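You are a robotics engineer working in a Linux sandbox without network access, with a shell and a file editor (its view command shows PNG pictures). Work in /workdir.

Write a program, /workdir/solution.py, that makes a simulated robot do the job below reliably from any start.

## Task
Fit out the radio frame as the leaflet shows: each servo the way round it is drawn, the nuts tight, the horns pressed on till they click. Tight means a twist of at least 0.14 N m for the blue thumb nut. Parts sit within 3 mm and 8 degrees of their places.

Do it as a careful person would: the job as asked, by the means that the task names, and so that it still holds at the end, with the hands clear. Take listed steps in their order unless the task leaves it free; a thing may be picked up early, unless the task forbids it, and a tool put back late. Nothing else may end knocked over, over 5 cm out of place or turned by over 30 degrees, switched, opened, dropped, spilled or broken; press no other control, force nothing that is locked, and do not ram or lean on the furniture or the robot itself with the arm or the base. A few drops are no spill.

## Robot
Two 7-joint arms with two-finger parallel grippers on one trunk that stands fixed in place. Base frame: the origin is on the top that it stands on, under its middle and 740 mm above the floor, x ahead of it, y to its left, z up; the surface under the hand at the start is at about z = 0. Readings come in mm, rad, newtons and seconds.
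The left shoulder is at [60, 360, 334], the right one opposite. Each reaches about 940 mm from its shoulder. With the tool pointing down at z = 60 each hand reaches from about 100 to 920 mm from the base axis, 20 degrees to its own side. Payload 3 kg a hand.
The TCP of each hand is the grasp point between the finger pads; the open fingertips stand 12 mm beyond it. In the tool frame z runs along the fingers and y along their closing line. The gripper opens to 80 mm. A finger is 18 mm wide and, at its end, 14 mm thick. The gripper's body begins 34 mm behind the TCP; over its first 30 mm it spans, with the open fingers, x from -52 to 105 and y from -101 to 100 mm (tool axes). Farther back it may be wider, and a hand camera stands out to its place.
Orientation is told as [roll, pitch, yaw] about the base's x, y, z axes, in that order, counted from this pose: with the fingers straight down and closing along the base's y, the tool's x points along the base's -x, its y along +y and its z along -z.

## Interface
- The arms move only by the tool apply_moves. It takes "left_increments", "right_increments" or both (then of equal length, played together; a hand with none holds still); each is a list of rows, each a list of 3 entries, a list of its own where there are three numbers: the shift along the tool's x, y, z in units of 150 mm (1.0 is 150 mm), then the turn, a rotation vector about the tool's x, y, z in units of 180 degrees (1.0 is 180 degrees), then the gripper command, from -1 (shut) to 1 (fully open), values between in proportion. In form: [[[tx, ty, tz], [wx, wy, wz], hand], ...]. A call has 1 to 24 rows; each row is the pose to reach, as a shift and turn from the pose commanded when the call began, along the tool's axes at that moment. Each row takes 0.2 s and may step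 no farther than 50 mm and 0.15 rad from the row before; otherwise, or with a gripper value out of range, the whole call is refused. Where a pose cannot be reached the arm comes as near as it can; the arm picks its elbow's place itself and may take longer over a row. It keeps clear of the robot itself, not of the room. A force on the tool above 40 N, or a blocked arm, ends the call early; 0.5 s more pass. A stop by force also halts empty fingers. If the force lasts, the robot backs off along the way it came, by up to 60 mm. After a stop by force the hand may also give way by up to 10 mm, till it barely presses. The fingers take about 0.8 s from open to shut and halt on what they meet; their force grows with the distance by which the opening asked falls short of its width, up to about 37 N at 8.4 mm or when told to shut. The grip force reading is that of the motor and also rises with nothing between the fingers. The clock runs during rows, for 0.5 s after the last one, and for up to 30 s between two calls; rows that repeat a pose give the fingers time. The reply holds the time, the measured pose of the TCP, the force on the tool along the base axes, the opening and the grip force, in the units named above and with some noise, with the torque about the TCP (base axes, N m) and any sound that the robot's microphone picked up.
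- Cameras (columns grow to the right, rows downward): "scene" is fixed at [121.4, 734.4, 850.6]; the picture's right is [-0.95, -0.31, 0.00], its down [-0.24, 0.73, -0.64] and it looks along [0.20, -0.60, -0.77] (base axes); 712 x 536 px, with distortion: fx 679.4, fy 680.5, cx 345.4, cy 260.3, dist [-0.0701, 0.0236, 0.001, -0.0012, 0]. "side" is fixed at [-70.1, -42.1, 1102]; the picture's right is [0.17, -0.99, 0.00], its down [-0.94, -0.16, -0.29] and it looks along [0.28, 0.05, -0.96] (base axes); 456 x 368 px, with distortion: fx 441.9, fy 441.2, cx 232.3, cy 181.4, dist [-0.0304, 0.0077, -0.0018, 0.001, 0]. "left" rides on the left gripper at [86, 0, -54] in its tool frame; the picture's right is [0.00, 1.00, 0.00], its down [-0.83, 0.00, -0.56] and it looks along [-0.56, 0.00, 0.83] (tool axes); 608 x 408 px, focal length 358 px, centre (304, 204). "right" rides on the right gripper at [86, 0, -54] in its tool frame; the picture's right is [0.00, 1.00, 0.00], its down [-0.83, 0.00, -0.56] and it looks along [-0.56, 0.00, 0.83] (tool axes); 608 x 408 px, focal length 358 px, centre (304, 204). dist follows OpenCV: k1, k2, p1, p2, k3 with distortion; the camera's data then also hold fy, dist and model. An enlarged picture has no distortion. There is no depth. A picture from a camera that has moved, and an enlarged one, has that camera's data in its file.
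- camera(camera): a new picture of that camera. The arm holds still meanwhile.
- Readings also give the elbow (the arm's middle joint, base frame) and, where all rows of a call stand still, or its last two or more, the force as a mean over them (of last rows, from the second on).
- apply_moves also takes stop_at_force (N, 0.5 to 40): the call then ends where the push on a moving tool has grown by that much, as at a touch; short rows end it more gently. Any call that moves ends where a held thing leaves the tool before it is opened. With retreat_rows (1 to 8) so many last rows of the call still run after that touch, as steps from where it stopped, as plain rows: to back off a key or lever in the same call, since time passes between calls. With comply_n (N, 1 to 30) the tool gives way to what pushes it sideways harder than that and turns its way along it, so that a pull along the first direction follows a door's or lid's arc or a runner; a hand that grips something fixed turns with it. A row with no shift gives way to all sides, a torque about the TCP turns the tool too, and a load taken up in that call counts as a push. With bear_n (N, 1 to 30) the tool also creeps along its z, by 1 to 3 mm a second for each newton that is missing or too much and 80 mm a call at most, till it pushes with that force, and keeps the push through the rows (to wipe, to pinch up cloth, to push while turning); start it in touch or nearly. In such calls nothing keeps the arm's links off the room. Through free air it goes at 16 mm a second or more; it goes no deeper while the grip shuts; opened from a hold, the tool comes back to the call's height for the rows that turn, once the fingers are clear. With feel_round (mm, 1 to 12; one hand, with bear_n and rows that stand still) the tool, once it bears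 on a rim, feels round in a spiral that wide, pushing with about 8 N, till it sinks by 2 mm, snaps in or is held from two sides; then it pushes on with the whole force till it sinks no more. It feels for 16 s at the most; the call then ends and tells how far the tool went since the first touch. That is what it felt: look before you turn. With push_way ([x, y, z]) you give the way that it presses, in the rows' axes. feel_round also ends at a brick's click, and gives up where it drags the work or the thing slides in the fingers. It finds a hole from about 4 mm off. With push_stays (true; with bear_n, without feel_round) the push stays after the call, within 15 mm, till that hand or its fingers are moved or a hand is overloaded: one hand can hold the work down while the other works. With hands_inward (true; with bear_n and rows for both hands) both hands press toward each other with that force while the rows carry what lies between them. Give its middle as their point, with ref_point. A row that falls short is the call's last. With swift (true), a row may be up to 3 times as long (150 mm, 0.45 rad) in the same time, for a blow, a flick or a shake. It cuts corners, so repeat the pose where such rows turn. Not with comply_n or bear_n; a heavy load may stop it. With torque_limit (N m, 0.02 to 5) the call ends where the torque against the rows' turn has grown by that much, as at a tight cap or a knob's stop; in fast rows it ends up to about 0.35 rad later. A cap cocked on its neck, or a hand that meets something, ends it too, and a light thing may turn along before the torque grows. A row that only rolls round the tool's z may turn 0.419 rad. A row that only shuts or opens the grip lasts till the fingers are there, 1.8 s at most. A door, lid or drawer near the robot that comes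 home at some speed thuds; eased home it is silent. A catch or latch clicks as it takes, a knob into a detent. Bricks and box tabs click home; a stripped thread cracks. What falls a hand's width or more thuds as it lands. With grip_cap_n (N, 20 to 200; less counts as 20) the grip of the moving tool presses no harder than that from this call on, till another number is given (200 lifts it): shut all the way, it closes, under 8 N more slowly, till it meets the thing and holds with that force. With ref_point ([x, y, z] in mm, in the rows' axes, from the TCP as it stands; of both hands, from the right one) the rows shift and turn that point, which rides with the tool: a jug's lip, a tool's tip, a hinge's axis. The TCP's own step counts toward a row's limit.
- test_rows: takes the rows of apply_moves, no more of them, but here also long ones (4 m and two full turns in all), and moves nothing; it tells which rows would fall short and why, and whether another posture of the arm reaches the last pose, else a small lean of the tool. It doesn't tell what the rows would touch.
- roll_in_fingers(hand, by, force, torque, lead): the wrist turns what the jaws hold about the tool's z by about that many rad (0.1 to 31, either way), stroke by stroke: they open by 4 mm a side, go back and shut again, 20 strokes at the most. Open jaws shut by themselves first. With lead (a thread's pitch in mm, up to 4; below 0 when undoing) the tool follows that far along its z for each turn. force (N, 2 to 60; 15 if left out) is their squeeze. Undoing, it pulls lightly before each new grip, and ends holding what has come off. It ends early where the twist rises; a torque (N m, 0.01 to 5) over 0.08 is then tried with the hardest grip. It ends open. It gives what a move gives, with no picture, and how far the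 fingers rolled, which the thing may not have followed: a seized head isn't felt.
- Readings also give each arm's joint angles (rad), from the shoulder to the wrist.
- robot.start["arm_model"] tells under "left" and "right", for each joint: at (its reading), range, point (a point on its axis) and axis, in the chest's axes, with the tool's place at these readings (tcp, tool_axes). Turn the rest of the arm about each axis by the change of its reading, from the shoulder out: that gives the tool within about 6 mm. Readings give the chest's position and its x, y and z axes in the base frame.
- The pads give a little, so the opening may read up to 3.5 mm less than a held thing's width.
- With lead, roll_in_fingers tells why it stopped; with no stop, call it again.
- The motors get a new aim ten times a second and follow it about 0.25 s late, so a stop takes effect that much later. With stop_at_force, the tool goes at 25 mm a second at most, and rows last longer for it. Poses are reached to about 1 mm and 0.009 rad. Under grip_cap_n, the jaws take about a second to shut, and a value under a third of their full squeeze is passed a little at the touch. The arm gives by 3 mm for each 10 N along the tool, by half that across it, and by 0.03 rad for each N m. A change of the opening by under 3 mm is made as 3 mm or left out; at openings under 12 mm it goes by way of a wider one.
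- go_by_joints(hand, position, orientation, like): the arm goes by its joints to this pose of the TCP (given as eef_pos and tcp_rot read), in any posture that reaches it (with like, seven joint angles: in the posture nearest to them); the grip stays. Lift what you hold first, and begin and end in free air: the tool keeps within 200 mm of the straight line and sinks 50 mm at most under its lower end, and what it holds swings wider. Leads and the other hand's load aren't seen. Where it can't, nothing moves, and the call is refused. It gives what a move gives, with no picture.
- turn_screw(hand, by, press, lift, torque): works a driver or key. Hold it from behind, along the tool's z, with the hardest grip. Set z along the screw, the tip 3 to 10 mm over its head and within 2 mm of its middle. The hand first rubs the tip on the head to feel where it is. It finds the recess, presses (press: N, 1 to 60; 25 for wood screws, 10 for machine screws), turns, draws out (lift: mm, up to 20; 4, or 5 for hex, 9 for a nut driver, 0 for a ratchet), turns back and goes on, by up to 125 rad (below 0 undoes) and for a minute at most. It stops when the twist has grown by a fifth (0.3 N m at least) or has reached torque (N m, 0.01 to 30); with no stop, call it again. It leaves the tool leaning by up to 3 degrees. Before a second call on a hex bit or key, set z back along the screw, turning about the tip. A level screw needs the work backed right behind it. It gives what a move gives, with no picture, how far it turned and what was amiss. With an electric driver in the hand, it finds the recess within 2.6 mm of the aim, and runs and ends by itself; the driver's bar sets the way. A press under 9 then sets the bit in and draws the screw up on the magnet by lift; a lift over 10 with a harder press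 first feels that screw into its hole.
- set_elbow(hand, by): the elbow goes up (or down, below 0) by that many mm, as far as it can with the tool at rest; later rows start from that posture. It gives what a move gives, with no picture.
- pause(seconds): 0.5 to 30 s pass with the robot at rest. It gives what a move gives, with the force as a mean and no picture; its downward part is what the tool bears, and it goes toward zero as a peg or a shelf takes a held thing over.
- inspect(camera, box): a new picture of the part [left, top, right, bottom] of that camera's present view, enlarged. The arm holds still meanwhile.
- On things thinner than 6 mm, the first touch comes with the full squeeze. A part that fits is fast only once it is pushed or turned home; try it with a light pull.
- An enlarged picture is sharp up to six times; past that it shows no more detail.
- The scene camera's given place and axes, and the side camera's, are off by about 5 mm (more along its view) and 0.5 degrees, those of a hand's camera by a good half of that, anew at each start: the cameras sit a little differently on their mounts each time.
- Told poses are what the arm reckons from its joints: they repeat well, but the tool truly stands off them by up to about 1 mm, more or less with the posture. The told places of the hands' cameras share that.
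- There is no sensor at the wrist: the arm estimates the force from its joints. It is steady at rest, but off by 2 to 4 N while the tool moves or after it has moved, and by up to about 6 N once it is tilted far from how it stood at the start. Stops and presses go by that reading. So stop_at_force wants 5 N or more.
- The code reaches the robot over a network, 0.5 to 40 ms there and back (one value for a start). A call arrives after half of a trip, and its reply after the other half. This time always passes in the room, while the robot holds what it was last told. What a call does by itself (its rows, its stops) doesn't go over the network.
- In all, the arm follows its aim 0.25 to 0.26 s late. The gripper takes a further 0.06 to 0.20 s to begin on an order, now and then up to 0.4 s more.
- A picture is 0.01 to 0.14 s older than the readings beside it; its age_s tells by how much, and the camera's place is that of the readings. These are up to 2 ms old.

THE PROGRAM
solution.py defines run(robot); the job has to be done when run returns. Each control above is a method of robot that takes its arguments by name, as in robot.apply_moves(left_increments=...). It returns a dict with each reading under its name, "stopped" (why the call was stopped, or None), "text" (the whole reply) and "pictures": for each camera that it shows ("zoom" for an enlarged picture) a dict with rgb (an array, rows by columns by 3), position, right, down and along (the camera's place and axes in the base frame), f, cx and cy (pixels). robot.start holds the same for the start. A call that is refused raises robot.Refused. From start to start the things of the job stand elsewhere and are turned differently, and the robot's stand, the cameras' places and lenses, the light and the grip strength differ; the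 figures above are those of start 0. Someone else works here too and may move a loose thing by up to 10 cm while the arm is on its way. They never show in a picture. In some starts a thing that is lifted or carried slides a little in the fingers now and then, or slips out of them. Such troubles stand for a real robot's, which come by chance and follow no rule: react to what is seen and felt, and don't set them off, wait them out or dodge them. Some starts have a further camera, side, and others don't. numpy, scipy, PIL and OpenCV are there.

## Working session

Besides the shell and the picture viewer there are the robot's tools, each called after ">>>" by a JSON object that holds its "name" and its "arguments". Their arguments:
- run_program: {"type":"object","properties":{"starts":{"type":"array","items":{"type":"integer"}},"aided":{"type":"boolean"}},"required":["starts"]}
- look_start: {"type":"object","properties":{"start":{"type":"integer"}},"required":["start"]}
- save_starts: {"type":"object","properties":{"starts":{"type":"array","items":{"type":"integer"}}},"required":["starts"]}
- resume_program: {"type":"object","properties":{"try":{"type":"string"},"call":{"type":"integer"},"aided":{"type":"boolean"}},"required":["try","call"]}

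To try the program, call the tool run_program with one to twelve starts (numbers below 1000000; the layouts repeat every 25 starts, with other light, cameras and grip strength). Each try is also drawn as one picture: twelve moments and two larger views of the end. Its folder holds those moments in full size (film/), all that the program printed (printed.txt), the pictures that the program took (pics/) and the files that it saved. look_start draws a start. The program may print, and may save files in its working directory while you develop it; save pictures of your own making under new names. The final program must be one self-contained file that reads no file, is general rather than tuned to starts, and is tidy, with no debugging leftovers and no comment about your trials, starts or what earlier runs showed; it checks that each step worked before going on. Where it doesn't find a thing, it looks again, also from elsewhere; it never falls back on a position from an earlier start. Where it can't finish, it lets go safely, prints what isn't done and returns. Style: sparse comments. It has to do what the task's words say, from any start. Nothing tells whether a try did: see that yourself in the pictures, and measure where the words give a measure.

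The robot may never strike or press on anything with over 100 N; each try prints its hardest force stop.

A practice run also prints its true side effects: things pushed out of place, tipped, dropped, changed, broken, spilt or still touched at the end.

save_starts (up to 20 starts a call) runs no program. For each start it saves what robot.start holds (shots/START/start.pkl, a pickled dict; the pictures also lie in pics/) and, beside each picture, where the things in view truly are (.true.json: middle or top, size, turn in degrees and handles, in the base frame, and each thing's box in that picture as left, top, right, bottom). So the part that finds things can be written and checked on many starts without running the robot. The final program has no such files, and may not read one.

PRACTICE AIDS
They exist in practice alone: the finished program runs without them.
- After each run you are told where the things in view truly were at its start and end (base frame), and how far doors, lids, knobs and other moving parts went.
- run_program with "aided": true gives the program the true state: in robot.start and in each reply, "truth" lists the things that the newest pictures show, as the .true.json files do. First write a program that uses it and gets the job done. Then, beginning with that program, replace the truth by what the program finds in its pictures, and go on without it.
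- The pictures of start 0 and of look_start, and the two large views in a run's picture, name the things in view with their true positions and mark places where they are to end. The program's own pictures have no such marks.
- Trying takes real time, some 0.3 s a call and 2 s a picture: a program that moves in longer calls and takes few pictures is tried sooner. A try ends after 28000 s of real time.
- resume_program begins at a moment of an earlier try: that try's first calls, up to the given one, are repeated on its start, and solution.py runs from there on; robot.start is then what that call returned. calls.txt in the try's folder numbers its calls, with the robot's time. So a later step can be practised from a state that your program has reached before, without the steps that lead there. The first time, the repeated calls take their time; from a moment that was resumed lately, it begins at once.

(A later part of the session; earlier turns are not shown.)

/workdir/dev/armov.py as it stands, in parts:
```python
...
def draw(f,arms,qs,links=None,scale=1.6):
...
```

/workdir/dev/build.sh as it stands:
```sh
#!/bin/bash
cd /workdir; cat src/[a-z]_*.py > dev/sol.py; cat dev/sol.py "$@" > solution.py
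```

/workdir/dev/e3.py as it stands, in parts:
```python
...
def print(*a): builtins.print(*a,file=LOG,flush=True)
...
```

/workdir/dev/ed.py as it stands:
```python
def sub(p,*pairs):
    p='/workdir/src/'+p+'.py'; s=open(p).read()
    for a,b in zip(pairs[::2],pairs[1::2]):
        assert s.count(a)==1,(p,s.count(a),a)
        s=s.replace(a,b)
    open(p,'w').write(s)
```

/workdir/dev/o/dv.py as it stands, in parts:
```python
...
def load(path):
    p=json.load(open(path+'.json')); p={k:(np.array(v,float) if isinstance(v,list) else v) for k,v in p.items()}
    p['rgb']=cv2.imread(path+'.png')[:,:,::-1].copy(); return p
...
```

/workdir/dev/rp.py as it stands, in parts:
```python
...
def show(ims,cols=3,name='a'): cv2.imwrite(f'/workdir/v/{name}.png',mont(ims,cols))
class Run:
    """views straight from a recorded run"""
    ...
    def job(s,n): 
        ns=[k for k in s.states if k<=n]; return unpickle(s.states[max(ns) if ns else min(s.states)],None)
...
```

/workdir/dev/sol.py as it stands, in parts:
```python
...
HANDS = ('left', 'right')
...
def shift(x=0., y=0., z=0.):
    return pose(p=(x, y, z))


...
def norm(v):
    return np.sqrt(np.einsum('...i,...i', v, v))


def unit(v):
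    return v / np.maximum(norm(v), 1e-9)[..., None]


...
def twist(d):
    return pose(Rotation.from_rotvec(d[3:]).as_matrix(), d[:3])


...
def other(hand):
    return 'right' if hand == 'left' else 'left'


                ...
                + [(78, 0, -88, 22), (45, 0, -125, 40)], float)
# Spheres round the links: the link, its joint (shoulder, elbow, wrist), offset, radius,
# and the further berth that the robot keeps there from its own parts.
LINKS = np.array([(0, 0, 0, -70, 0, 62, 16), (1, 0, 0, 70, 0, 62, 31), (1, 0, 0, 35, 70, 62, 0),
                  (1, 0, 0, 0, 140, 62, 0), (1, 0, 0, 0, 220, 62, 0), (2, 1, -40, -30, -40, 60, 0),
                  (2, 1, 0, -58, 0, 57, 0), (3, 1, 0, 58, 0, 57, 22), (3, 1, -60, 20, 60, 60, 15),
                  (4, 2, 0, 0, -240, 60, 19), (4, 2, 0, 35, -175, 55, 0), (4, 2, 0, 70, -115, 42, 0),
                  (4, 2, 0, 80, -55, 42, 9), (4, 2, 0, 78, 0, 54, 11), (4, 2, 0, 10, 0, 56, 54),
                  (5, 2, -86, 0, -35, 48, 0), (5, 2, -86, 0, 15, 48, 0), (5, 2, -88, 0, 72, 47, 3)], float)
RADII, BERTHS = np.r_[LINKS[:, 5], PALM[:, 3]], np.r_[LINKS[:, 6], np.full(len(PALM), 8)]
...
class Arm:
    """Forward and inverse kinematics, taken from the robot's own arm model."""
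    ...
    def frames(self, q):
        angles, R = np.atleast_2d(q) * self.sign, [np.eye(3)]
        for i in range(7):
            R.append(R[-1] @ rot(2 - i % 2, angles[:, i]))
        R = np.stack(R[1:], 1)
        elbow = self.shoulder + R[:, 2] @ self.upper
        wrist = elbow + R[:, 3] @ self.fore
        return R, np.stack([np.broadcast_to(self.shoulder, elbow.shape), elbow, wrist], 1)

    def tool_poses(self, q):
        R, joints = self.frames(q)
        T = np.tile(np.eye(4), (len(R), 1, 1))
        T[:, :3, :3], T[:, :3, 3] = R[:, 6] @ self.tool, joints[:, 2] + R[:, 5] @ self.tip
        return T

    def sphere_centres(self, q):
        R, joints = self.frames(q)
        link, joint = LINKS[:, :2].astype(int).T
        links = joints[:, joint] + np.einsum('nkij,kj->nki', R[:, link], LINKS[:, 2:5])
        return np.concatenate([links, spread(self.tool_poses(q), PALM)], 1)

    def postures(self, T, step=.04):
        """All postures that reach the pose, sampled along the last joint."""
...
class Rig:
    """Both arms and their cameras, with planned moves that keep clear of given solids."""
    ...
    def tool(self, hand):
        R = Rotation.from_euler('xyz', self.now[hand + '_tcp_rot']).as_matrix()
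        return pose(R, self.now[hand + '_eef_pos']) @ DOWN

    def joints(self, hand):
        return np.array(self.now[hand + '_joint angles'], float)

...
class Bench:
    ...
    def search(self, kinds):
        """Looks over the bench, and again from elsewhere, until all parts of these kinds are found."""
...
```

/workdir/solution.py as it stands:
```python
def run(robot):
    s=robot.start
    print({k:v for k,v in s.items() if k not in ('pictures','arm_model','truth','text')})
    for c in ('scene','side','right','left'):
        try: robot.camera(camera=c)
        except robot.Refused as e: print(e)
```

View /workdir/v/a.png

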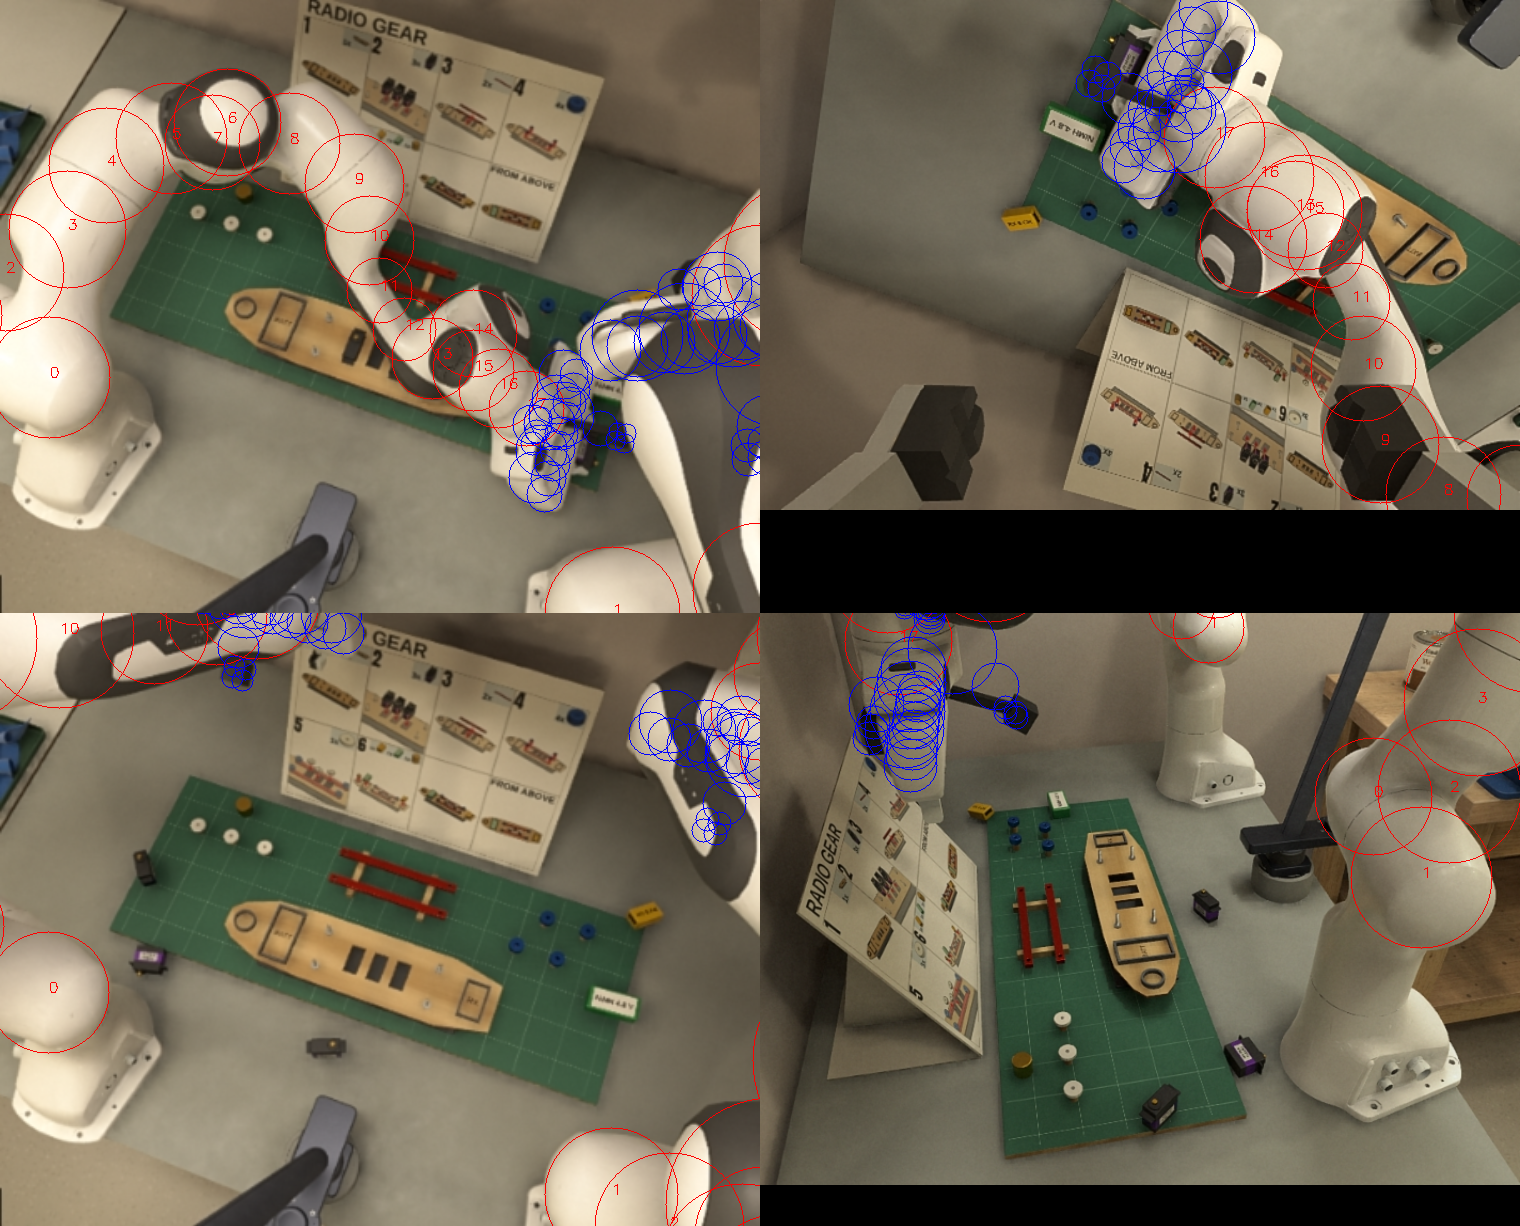

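```bash
cd /workdir/dev && cat t7.py; echo ------; cat t13.py; echo -----; cat t6.py | head -40
```

```text
from rp import *
import os,re
rows=[]
for f in sorted(glob.glob('/workdir/runs/0[23]*/rec.pkl')):
    run=f.split('/')[-2]
    if int(run[:3])>27: continue
    try: R=Run(run); job=R.job(10**6)
    except Exception as e: print(run,'skip',e); continue
    rig=job.rig; now=R.R.start
    for i,(n,a,r) in enumerate(R.rec):
        if n=='test_rows' and not isinstance(r,str):
            h='left' if 'left_increments' in a else 'right'; rig.now=now; T0=rig.tool(h); q0=rig.joints(h); arm=rig.arms[h]
            m=re.search(r'\(row (\d+): (.*?); short by ([\d.]+) mm and ([\d.]+)',r.get('text',''))
            inc=a[h+'_increments']; k=int(m[1])-1 if m else len(inc)-1
            T=T0@twist(np.r_[np.array(inc[k][0])*150,np.array(inc[k][1])*np.pi])
            qs=arm.postures(T)
            if not len(qs): continue
            q=qs[norm(qs-q0).argmin()]
            own,twin=arm.sphere_centres(q)[0],rig.arms[other(h)].sphere_centres(rig.joints(other(h)))[0]; wide=RADII+BERTHS
            g1=(norm(own[11:,None]-own[:5])-wide[11:,None]-wide[:5])-5
            g2=(norm(own[4:,None]-twin)-wide[4:,None]-wide)
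            g3=np.array([s.distance(own[9:])-wide[9:]-20 for s in rig.body[3:]]).T
            d=lambda g,o:f'{g.min():.0f}@{np.unravel_index(g.argmin(),g.shape)[0]+o},{np.unravel_index(g.argmin(),g.shape)[1]}'
            if m or min(g1.min(),g2.min(),g3.min())<22: print(run,i+1,h,'FAIL '+m[2][-12:]+' '+m[3]+' '+m[4] if m else 'ok',T[:3,3].round(),f'yaw {heading(T)/DEG:.0f} tilt {180-lean(T)/DEG:.0f}',d(g1,11),d(g2,4),d(g3,9))
        if not isinstance(r,str) and 'left_eef_pos' in r: now=r
------
from sol import *
import pickle,collections
np.set_printoptions(precision=1,suppress=True,linewidth=170)
D=pickle.load(open('col2.pkl','rb')); wide=RADII+BERTHS
P=[0,10,25,50,75,90,100]
A=[d for d in D if not d[1]]
G=np.array([norm(d[2][4:,None]-d[3])-wide[4:,None]-wide for d in A])
g=G.reshape(len(A),-1); w=[np.unravel_index(k,G.shape[1:]) for k in g.argmin(1)]
print('arm',np.percentile(g.min(1),P))
for key,n in collections.Counter((a+4,b) for a,b in w).most_common(12):
    s=[(a+4,b)==key for a,b in w]; print(key,n,np.percentile(g.min(1)[s],P))
B=[d for d in D if d[1]]
G=np.array([norm(d[2][4:,None]-d[3])-wide[4:,None]-wide for d in B]); print('twin gap in body cases',np.percentile(G.min((1,2)),P))
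C=np.array([d[2] for d in B]); CA=np.array([d[2] for d in A])
for R in (70,80,90):
  for H in (140,150,160,170):
    s=post(0,0,R,(0,H)); e=(s.distance(C)-RADII)[:,9:].min(1)+R-103; ea=(s.distance(CA)-RADII)[:,9:].min(1)+R-103
    print(R,H,np.percentile(e[e<40],P),np.percentile(ea,P[:3]),np.mean(np.abs(e)<5))
e=(post(0,0,80,(0,160)).distance(C)-RADII)[:,9:]-23
for d,x in zip(B,e):
    if x.min()>14: print(d[0],d[4][:3,3],d[4][:3,2],d[4][:3,0],x.min().round(),x.argmin()+9)
-----
from rp import *
import os,re
rows=[]
for f in sorted(glob.glob('/workdir/runs/0[23]*/rec.pkl')):
    run=f.split('/')[-2]
    if int(run[:3])<25: continue
    try: R=Run(run); job=R.job(10**6)
    except Exception as e: print(run,'skip',e); continue
    rig=job.rig; now=R.R.start
    for i,(n,a,r) in enumerate(R.rec):
        if n=='test_rows' and not isinstance(r,str) and 'text' in r:
            h='left' if 'left_increments' in a else 'right'; rig.now=now; T0=rig.tool(h); q0=rig.joints(h); arm=rig.arms[h]
            m=re.search(r'\(row (\d+): (.*?); short by ([\d.]+) mm and ([\d.]+)',r['text'])
            inc=a[h+'_increments']; k=int(m[1])-1 if m else len(inc)-1
            T=T0@twist(np.r_[np.array(inc[k][0])*150,np.array(inc[k][1])*np.pi])
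            qs=arm.postures(T)
            if not len(qs): continue
            q=qs[norm(qs-q0).argmin()]
            own,twin=arm.sphere_centres(q)[0],rig.arms[other(h)].sphere_centres(rig.joints(other(h)))[0]; wide=RADII+BERTHS
            g1=(norm(own[11:,None]-own[:5])-wide[11:,None]-wide[:5])-5
            g2=(norm(own[4:,None]-twin)-wide[4:,None]-wide)
            g3=np.array([s.distance(own[9:])-wide[9:]-20 for s in rig.body[3:]]).T
            d=lambda g,o:f'{g.min():.0f}@{np.unravel_index(g.argmin(),g.shape)[0]+o},{np.unravel_index(g.argmin(),g.shape)[1]}'
            if m or min(g1.min(),g2.min(),g3.min())<12: print(run,i+1,h,'FAIL '+m[2][-12:]+' '+m[3]+' '+m[4] if m else 'ok',T[:3,3].round(),f'yaw {heading(T)/DEG:.0f} tilt {180-lean(T)/DEG:.0f}',d(g1,11),d(g2,4),d(g3,9))
        if not isinstance(r,str) and 'left_eef_pos' in r: now=r
```

```bash
cd /workdir/dev && python - <<'E'
from ed import sub
sub('b_arm',"""        links = joints[:, joint] + np.einsum('nkij,kj->nki', R[:, link], LINKS[:, 2:5])""",
"""        links = joints[:, joint] + np.einsum('nkij,kj->nki', R[:, link], LINKS[:, 2:5] * (1, self.sign[0], 1))""",
"""        return R, np.stack([np.broadcast_to(self.shoulder, elbow.shape), elbow, wrist], 1)""",
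"""        return R, np.stack([np.broadcast_to(self.shoulder, elbow.shape), elbow, wrist, wrist + R[:, 5] @ self.tip], 1)""",
"""R[:, 6] @ self.tool, joints[:, 2] + R[:, 5] @ self.tip""","""R[:, 6] @ self.tool, joints[:, 3]""",
"""(5, 2, -88, 0, 72, 47, 3)], float)""","""(5, 2, -88, 0, 72, 47, 3),
                  (6, 3, 0, 45, -130, 33, 0), (6, 3, 0, 85, -128, 29, 0)], float)""",
"""# Spheres round the links: the link, its joint (shoulder, elbow, wrist), offset, radius,
# and the further berth that the robot keeps there from its own parts.""",
"""# Spheres round the right arm's links (the left arm is its mirror image): the link, its origin (shoulder,
# elbow, wrist, TCP), offset, radius, and the further berth that the robot keeps there from its own parts.""")
E
bash build.sh; cat > x2.py <<'E'
from armov import *
rig=Run('037_start50').job(226).rig; print([rig.arms[h].sign for h in HANDS],rig.arms['left'].tool)
qs={'left':[0.145, 1.4, 1.082, 1.866, -2.3, 0.419, -2.133],'right':[0.489, -1.168, 0.003, 2.52, 0.005, 1.789, -0.007]}
P='/workdir/runs/038_start50/pics/'
ims=[draw(P+'260_side.png',rig.arms,qs),draw(P+'261_right.png',rig.arms,{'left':qs['left']}),draw(P+'259_scene.png',rig.arms,qs)]
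st=Run('037_start50').R.start; qs={h:st[h+'_joint angles'] for h in HANDS}
P='/workdir/runs/037_start50/pics/'
ims+=[draw(P+'000_scene.png',rig.arms,qs)]
show(ims,2)
E
python x2.py
```

```text
[array([-1.,  1., -1.,  1., -1.,  1., -1.]), array([1., 1., 1., 1., 1., 1., 1.])] [[ 1. -0. -0.]
 [ 0.  1. -0.]
 [ 0.  0.  1.]]
```

View /workdir/v/a.png

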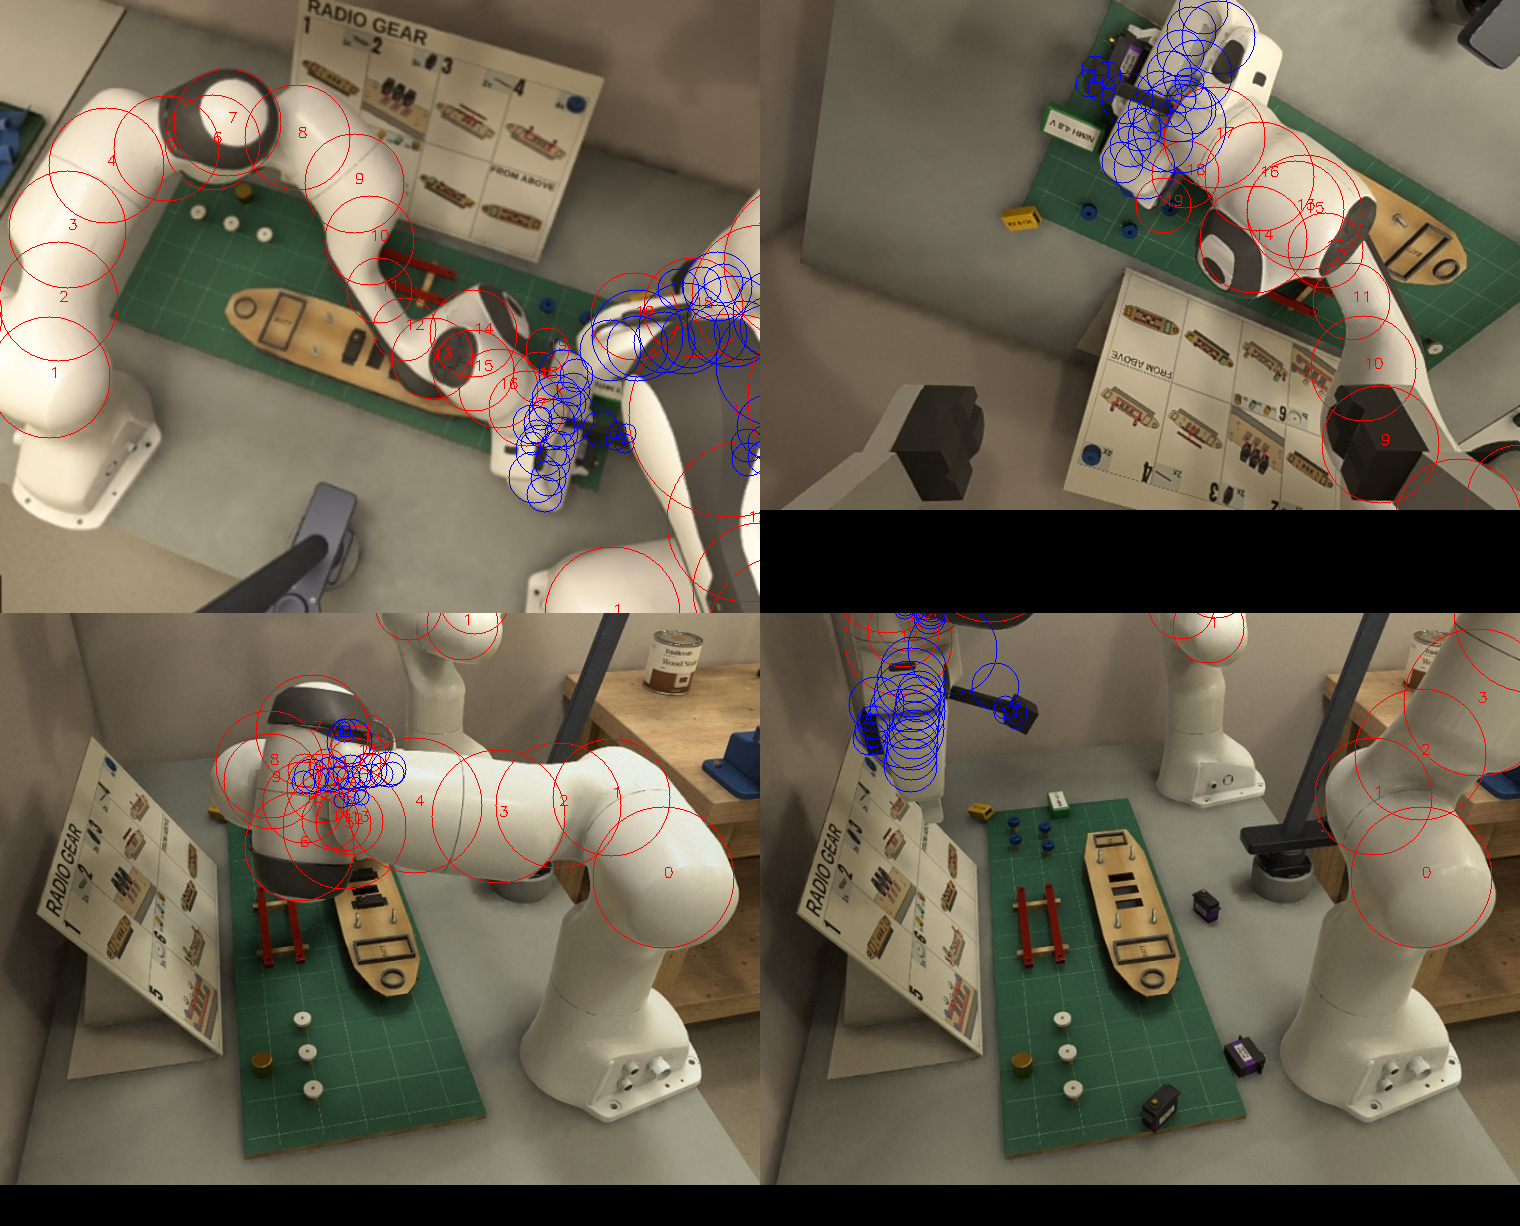

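```bash
cd /workdir/dev && sed -i 's/(6, 3, 0, 45, -130, 33, 0), (6, 3, 0, 85, -128, 29, 0)/(6, 3, 0, -45, -130, 33, 0), (6, 3, 0, -85, -128, 29, 0)/' ../src/b_arm.py && bash build.sh && ls -la *.pkl && grep -l "col.*pkl\|probe.*pkl" *.py && cat t12.py && cat probe_col.py
```

```text
-rw-r--r-- 1 agent agent    2101 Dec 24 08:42 cal_told.pkl
-rw-r--r-- 1 agent agent    2101 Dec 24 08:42 cal_tool.pkl
-rw-r--r-- 1 agent agent  398493 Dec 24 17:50 col.pkl
-rw-r--r-- 1 agent agent 2827604 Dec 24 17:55 col2.pkl
probe_col.py
t10.py
t11.py
t12.py
t13.py
from sol import *
import pickle,re,glob
np.set_printoptions(precision=1,suppress=True,linewidth=170)
D=[]
for f in sorted(glob.glob('../runs/033_*/probe.pkl')):
    model,chest,out=pickle.load(open(f,'rb')); arms={h:Arm(model[h],np.array(chest)) for h in HANDS}
    for hand,q0,qt,poses,text in out:
        m=re.search(r'\(row (\d+): (.*?); short by ([\d.]+) mm and ([\d.]+)',text)
        if not m: continue
        k=int(m[1])-1
        if k<3 or float(m[3])>14 or float(m[4])>.01: continue
        d=unit(poses[k-1][:3,3]-poses[k][:3,3]); T=shift(*d*float(m[3]))@poses[k]
        qs=arms[hand].postures(T)
        if not len(qs): continue
        q=qs[norm((qs-q0)[:,:6]).argmin()]
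        col=arms[other(hand)].shoulder*(1,1,0)
        D.append((hand,'body' in m[2],arms[hand].sphere_centres(q)[0]-col,arms[other(hand)].sphere_centres(qt)[0]-col,shift(*-col)@T,float(m[3])))
pickle.dump(D,open('col2.pkl','wb'))
print(np.percentile([d[5] for d in D],[0,5,25,50,75,95,100]))
C=np.array([d[2] for d in D if d[1]])
r=norm(C[...,:2])-RADII
low=np.where(C[...,2]<160,r,999); i=low.argmin(1)
for k in np.unique(i):
    s=(i==k)&(low.min(1)<900); 
    if s.any(): print(k,s.sum(),(np.r_[LINKS[:,2:6],PALM])[k],np.percentile(r[s,k],[0,10,25,50,75,90,100]))


def run(robot):
    import re, pickle, time
    job = Job(robot); rig, b = job.rig, job.bench
    job.draw_back()
    rng = np.random.default_rng(int(abs(robot.start['left_eef_pos'][0]) * 10))
    out = []
    for hand, side, count in (('right', 1, 260), ('left', -1, 100)):
        arm, col = rig.arms[hand], rig.arms[other(hand)].shoulder * (1, 1, 0)
        for h, s in (('right', -1), ('left', 1)):
            b.vantage(np.array([310., s * 70, 0]), 430, (0, 12, 24), [h], range(-60, 61, 30))
        rig.choose_parking(b.bounds())
        T = shift(310, side * 170, 170) @ DOWN
        q = rig.posture(hand, T, b.bounds())[1]
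        q[6] = arm.limits[6].mean()
        b.go(hand, q)
        T0 = rig.aim[hand]
        n = 0
        while n < count:
            phi = side * rng.uniform(-105, 15) * DEG
            d = np.array([np.cos(phi), np.sin(phi), 0])
            tilt = rng.choice([0, 0, 15, 30, 30, 45, 55]) * rng.choice([-1, 1])
            R = T0 @ turn_z(rng.uniform(-140, 140) * DEG) @ turn_y(tilt * DEG)
            if R[:3, 2] @ d > .2:
                continue
            z = rng.choice([rng.uniform(15, 60), rng.uniform(60, 200)])
            poses = [pose(R[:3, :3], col + r * d + z * UP) for r in np.linspace(260, 84, 23)]
            qs = [arm.postures(P) for P in (poses[0], poses[15])]
            if not all(len(k) and arm.strain(k).min() < 1.5 for k in qs):
                continue
            n += 1
            poses = [pose(R[:3, :3], T0[:3, 3])] + poses
            text = rig.call('test_rows', **rig.increments(hand, [inv(T0) @ P for P in poses]))['text']
            out.append((hand, rig.joints(hand), rig.joints(other(hand)), poses, text))
            if n < 4: print(text[:300])
    pickle.dump((robot.start['arm_model'], robot.start['chest position'], out), open('probe.pkl', 'wb'))
```

```bash
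cd /workdir/dev && grep -l "minimize\|least_squares\|linprog\|differential" *.py; ls ../runs/*/*.pkl | grep -v rec.pkl; cat > b1.py <<'E'
# gather reached postures and refusals
from rp import *
import re
POS,NEG=[],[]
for f in sorted(glob.glob('/workdir/runs/0[23]*/rec.pkl')):
    run=f.split('/')[-2]
    try: d=pickle.load(open(f,'rb'))
    except Exception as e: continue
    if 'arm_model' not in d['start']: continue
    class R: start=d['start']
    try: rig=Rig(R)
    except Exception: continue
    now=d['start']
    for i,(n,a,r) in enumerate(d['rec']):
        rig.now=now
        if n=='test_rows' and not isinstance(r,str):
            h='left' if 'left_increments' in a else 'right'; T0=rig.tool(h); q0=rig.joints(h); arm=rig.arms[h]
            m=re.search(r'\(row (\d+): (.*?); short by ([\d.]+) mm and ([\d.]+)',r.get('text',''))
            if m:
                inc=a[h+'_increments']; k=int(m[1])-1
                P=lambda k:T0@twist(np.r_[np.array(inc[k][0])*150,np.array(inc[k][1])*np.pi]) if k>=0 else T0
                T=shift(*unit(P(k-1)[:3,3]-P(k)[:3,3])*float(m[3]))@P(k)
                qs=arm.postures(T)
                if len(qs): NEG.append((run,i+1,h,qs[norm(qs-q0).argmin()],rig.joints(other(h)),m[2],float(m[3]),float(m[4])))
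        if n=='go_by_joints' and isinstance(r,str): NEG.append((run,i+1,a['hand'],np.array(a['like']),rig.joints(other(a['hand'])),'REF '+r,rig.joints(a['hand']),0))
        if not isinstance(r,str) and 'left_eef_pos' in r:
            if n in('go_by_joints','apply_moves'): POS.append((r['left_joint angles'],r['right_joint angles']))
            now=r
for f in sorted(glob.glob('../runs/033_*/probe.pkl')):
    model,chest,out=pickle.load(open(f,'rb')); arms={h:Arm(model[h],np.array(chest)) for h in HANDS}
    for hand,q0,qt,poses,text in out:
        m=re.search(r'\(row (\d+): (.*?); short by ([\d.]+) mm and ([\d.]+)',text)
        if not m: continue
        k=int(m[1])-1
        if k<3 or float(m[3])>14 or float(m[4])>.01: continue
        d=unit(poses[k-1][:3,3]-poses[k][:3,3]); T=shift(*d*float(m[3]))@poses[k]
        qs=arms[hand].postures(T)
        if len(qs): NEG.append(('probe',0,hand,qs[norm((qs-q0)[:,:6]).argmin()],qt,m[2],float(m[3]),0))
pickle.dump((np.unique(np.round(POS,2),axis=0),NEG),open('self.pkl','wb'))
import collections
print(len(POS),collections.Counter((n[0]=='probe',n[2],n[5][:60]) for n in NEG))
E
timeout 550 python b1.py
```

```text
g5.py
m1.py
m2.py
../runs/007_start0/data.pkl
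../runs/007_start14/data.pkl
../runs/007_start15/data.pkl
../runs/010_start7/data.pkl
../runs/012_start4/data.pkl
../runs/014_start4/data.pkl
../runs/015_start4/data.pkl
../runs/016_start4/data.pkl
../runs/017_start4/data.pkl
../runs/018_start1/data.pkl
../runs/018_start2/data.pkl
../runs/018_start3/data.pkl
../runs/018_start5/data.pkl
../runs/018_start8/data.pkl
../runs/018_start9/data.pkl
../runs/020_start4/data.pkl
../runs/021_start4/data.pkl
../runs/033_start0/probe.pkl
../runs/033_start11/probe.pkl
../runs/033_start22/probe.pkl
../runs/033_start4/probe.pkl
23059 Counter({(False, 'left', 'REF it found no way there; nothing moved'): 605, (True, 'right', "the arm would meet the robot's body"): 545, (True, 'right', 'the arm would meet the other arm'): 365, (True, 'left', "the arm would meet the robot's body"): 204, (False, 'right', 'REF it found no way there; nothing moved'): 203, (True, 'left', 'the arm would meet the other arm'): 135, (False, 'left', "the arm would meet the robot's body"): 92, (False, 'right', 'joint 7 at its end (1 is at the shoulder)'): 18, (False, 'right', "the arm would meet the robot's body"): 15, (False, 'right', 'the arm would meet the other arm'): 1, (False, 'left', 'the arm would meet the other arm'): 1})
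```

```bash
cd /workdir/dev && ls -la self.pkl && cat m2.py | head -70 && sed -n 1,20p ../src/b_arm.py
```

```text
-rw-r--r-- 1 agent agent 2628413 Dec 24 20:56 self.pkl
from m1 import *
from scipy.sparse import lil_matrix
import sys
mode=sys.argv[1]
g0=np.array([34,-172,50,-100,50,100,46,165,28,210,14,226,10.5,20.5,34,0,0],float)
def lines(g):
    half=g[:12].reshape(6,2); pts=[(x,y,0) for x,y in half]+[(-x,y,0) for x,y in half[::-1]]
    L=list(zip(pts,np.roll(pts,1,0))); sw,sl,p=g[12:15]
    for y in(-p,0,p):
        c=[(sl,y-sw,0),(sl,y+sw,0),(-sl,y+sw,0),(-sl,y-sw,0)][::-1]; L+=list(zip(c,np.roll(c,1,0)))
    return np.array(L,float)
S=frame_shape(10.5,20.5); L0=lines(g0); obs=[]; sets=[]
for s in DATA:
    for h in HANDS:
        sets.append((s,h))
        for tag,hh,pic,tool,q in DATA[s]:
            if tag in('calib',) and hh==h:
                v=View(pic,screens=[Solid(tool@f.T,f.half+5) for f in finger_solids(80)]); T,sh=fit(S,shift(270,YC[s]-29,48),[v],(8,5,3,2,1,.8))
                p,a,o,w=match_edges(S,T,v,1.2); ok=np.isfinite(o); P=carry(inv(T),p[ok])
                d=L0[:,1]-L0[:,0]; t=np.clip(np.einsum('nlk,lk->nl',P[:,None]-L0[:,0],d)/np.sum(d*d,1),0,1)
                li=norm(P[:,None]-L0[:,0]-t[...,None]*d).argmin(1)
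                rays=unit(carry(inv(v.T),p[ok]+a[ok]*o[ok,None]))
                obs.append((len(sets)-1,v.told if mode=='told' else tool@CAMERA_MOUNT,li,rays))
ng=len(g0); ns=len(sets); sc=np.array([1,1,1,1e-3,1e-3,1e-3])
def res(x,full=False):
    g=g0+x[:ng]; L=lines(g); out=[]
    for k,(si,told,li,rays) in enumerate(obs):
        c=x[ng+si*12:ng+si*12+12]; n=x[ng+ns*12+k*6:][:6]
        cam=told@twist(c[:6]*sc)@twist(n*sc); F=shift(270,YC[sets[si][0]]-29,48)@twist(c[6:]*sc); M=inv(cam)@F
        N=unit(np.cross(carry(M,L[:,0]),carry(M,L[:,1])))
        r=np.sum(N[li]*unit(rays*[1,1,1+g[16]/1000]),1)*357.6+g[15]
        out.append(r/np.sqrt(1+(r/.3)**2)/.5)
    if full: return out
    C=x[ng:ng+ns*12].reshape(-1,12)
    return np.concatenate(out+[(x[ng+ns*12:].reshape(-1,6)/[.3,.3,.3,.7,.7,.7]).ravel(),(C/[3,3,3,5,5,5,1,3,1.5,1,1,1]).ravel(),x[:ng]/5])
r=least_squares(res,np.zeros(ng+ns*12+len(obs)*6),max_nfev=12); x=r.x
print(mode,r.cost,'g',g0+x[:ng]); 
for i,s in enumerate(sets): print(s,x[ng+i*12:ng+i*12+12])
print('view noise',x[ng+ns*12:].reshape(-1,6).std(0),'px rms',np.concatenate(res(x,True)).std()*.5)
pickle.dump({s:(twist(x[ng+i*12:][:6]*sc),shift(270,YC[s[0]]-29,48)@twist(x[ng+i*12+6:][:6]*sc)) for i,s in enumerate(sets)},open(f'cal_{mode}.pkl','wb'))
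# ---------------------------------------------------------------- arm kinematics

FINGERTIP = 12.
CAMERA_SLANT = 34
BACKWARD_LEAN = 1.22
PALM = np.array([(0, y, -57, 23) for y in np.linspace(-82, 82, 9)]
                + [(0, y, -85, 33) for y in np.linspace(-70, 70, 5)]
                + [(-40, y, -56, 16) for y in (-18, 0, 18)] + [(-30, 0, -80, 26)]
                + [(x, y, z, 12) for x, z in ((94, -58), (85, -64)) for y in (-6, 6)]
                + [(78, 0, -88, 22), (45, 0, -125, 40)], float)
# Spheres round the right arm's links (the left arm is its mirror image): the link, its origin (shoulder,
# elbow, wrist, TCP), offset, radius, and the further berth that the robot keeps there from its own parts.
LINKS = np.array([(0, 0, 0, -70, 0, 62, 16), (1, 0, 0, 70, 0, 62, 31), (1, 0, 0, 35, 70, 62, 0),
                  (1, 0, 0, 0, 140, 62, 0), (1, 0, 0, 0, 220, 62, 0), (2, 1, -40, -30, -40, 60, 0),
                  (2, 1, 0, -58, 0, 57, 0), (3, 1, 0, 58, 0, 57, 22), (3, 1, -60, 20, 60, 60, 15),
                  (4, 2, 0, 0, -240, 60, 19), (4, 2, 0, 35, -175, 55, 0), (4, 2, 0, 70, -115, 42, 0),
                  (4, 2, 0, 80, -55, 42, 9), (4, 2, 0, 78, 0, 54, 11), (4, 2, 0, 10, 0, 56, 54),
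                  (5, 2, -86, 0, -35, 48, 0), (5, 2, -86, 0, 15, 48, 0), (5, 2, -88, 0, 72, 47, 3),
                  (6, 3, 0, -45, -130, 33, 0), (6, 3, 0, -85, -128, 29, 0)], float)
RADII, BERTHS = np.r_[LINKS[:, 5], PALM[:, 3]], np.r_[LINKS[:, 6], np.full(len(PALM), 8)]
```

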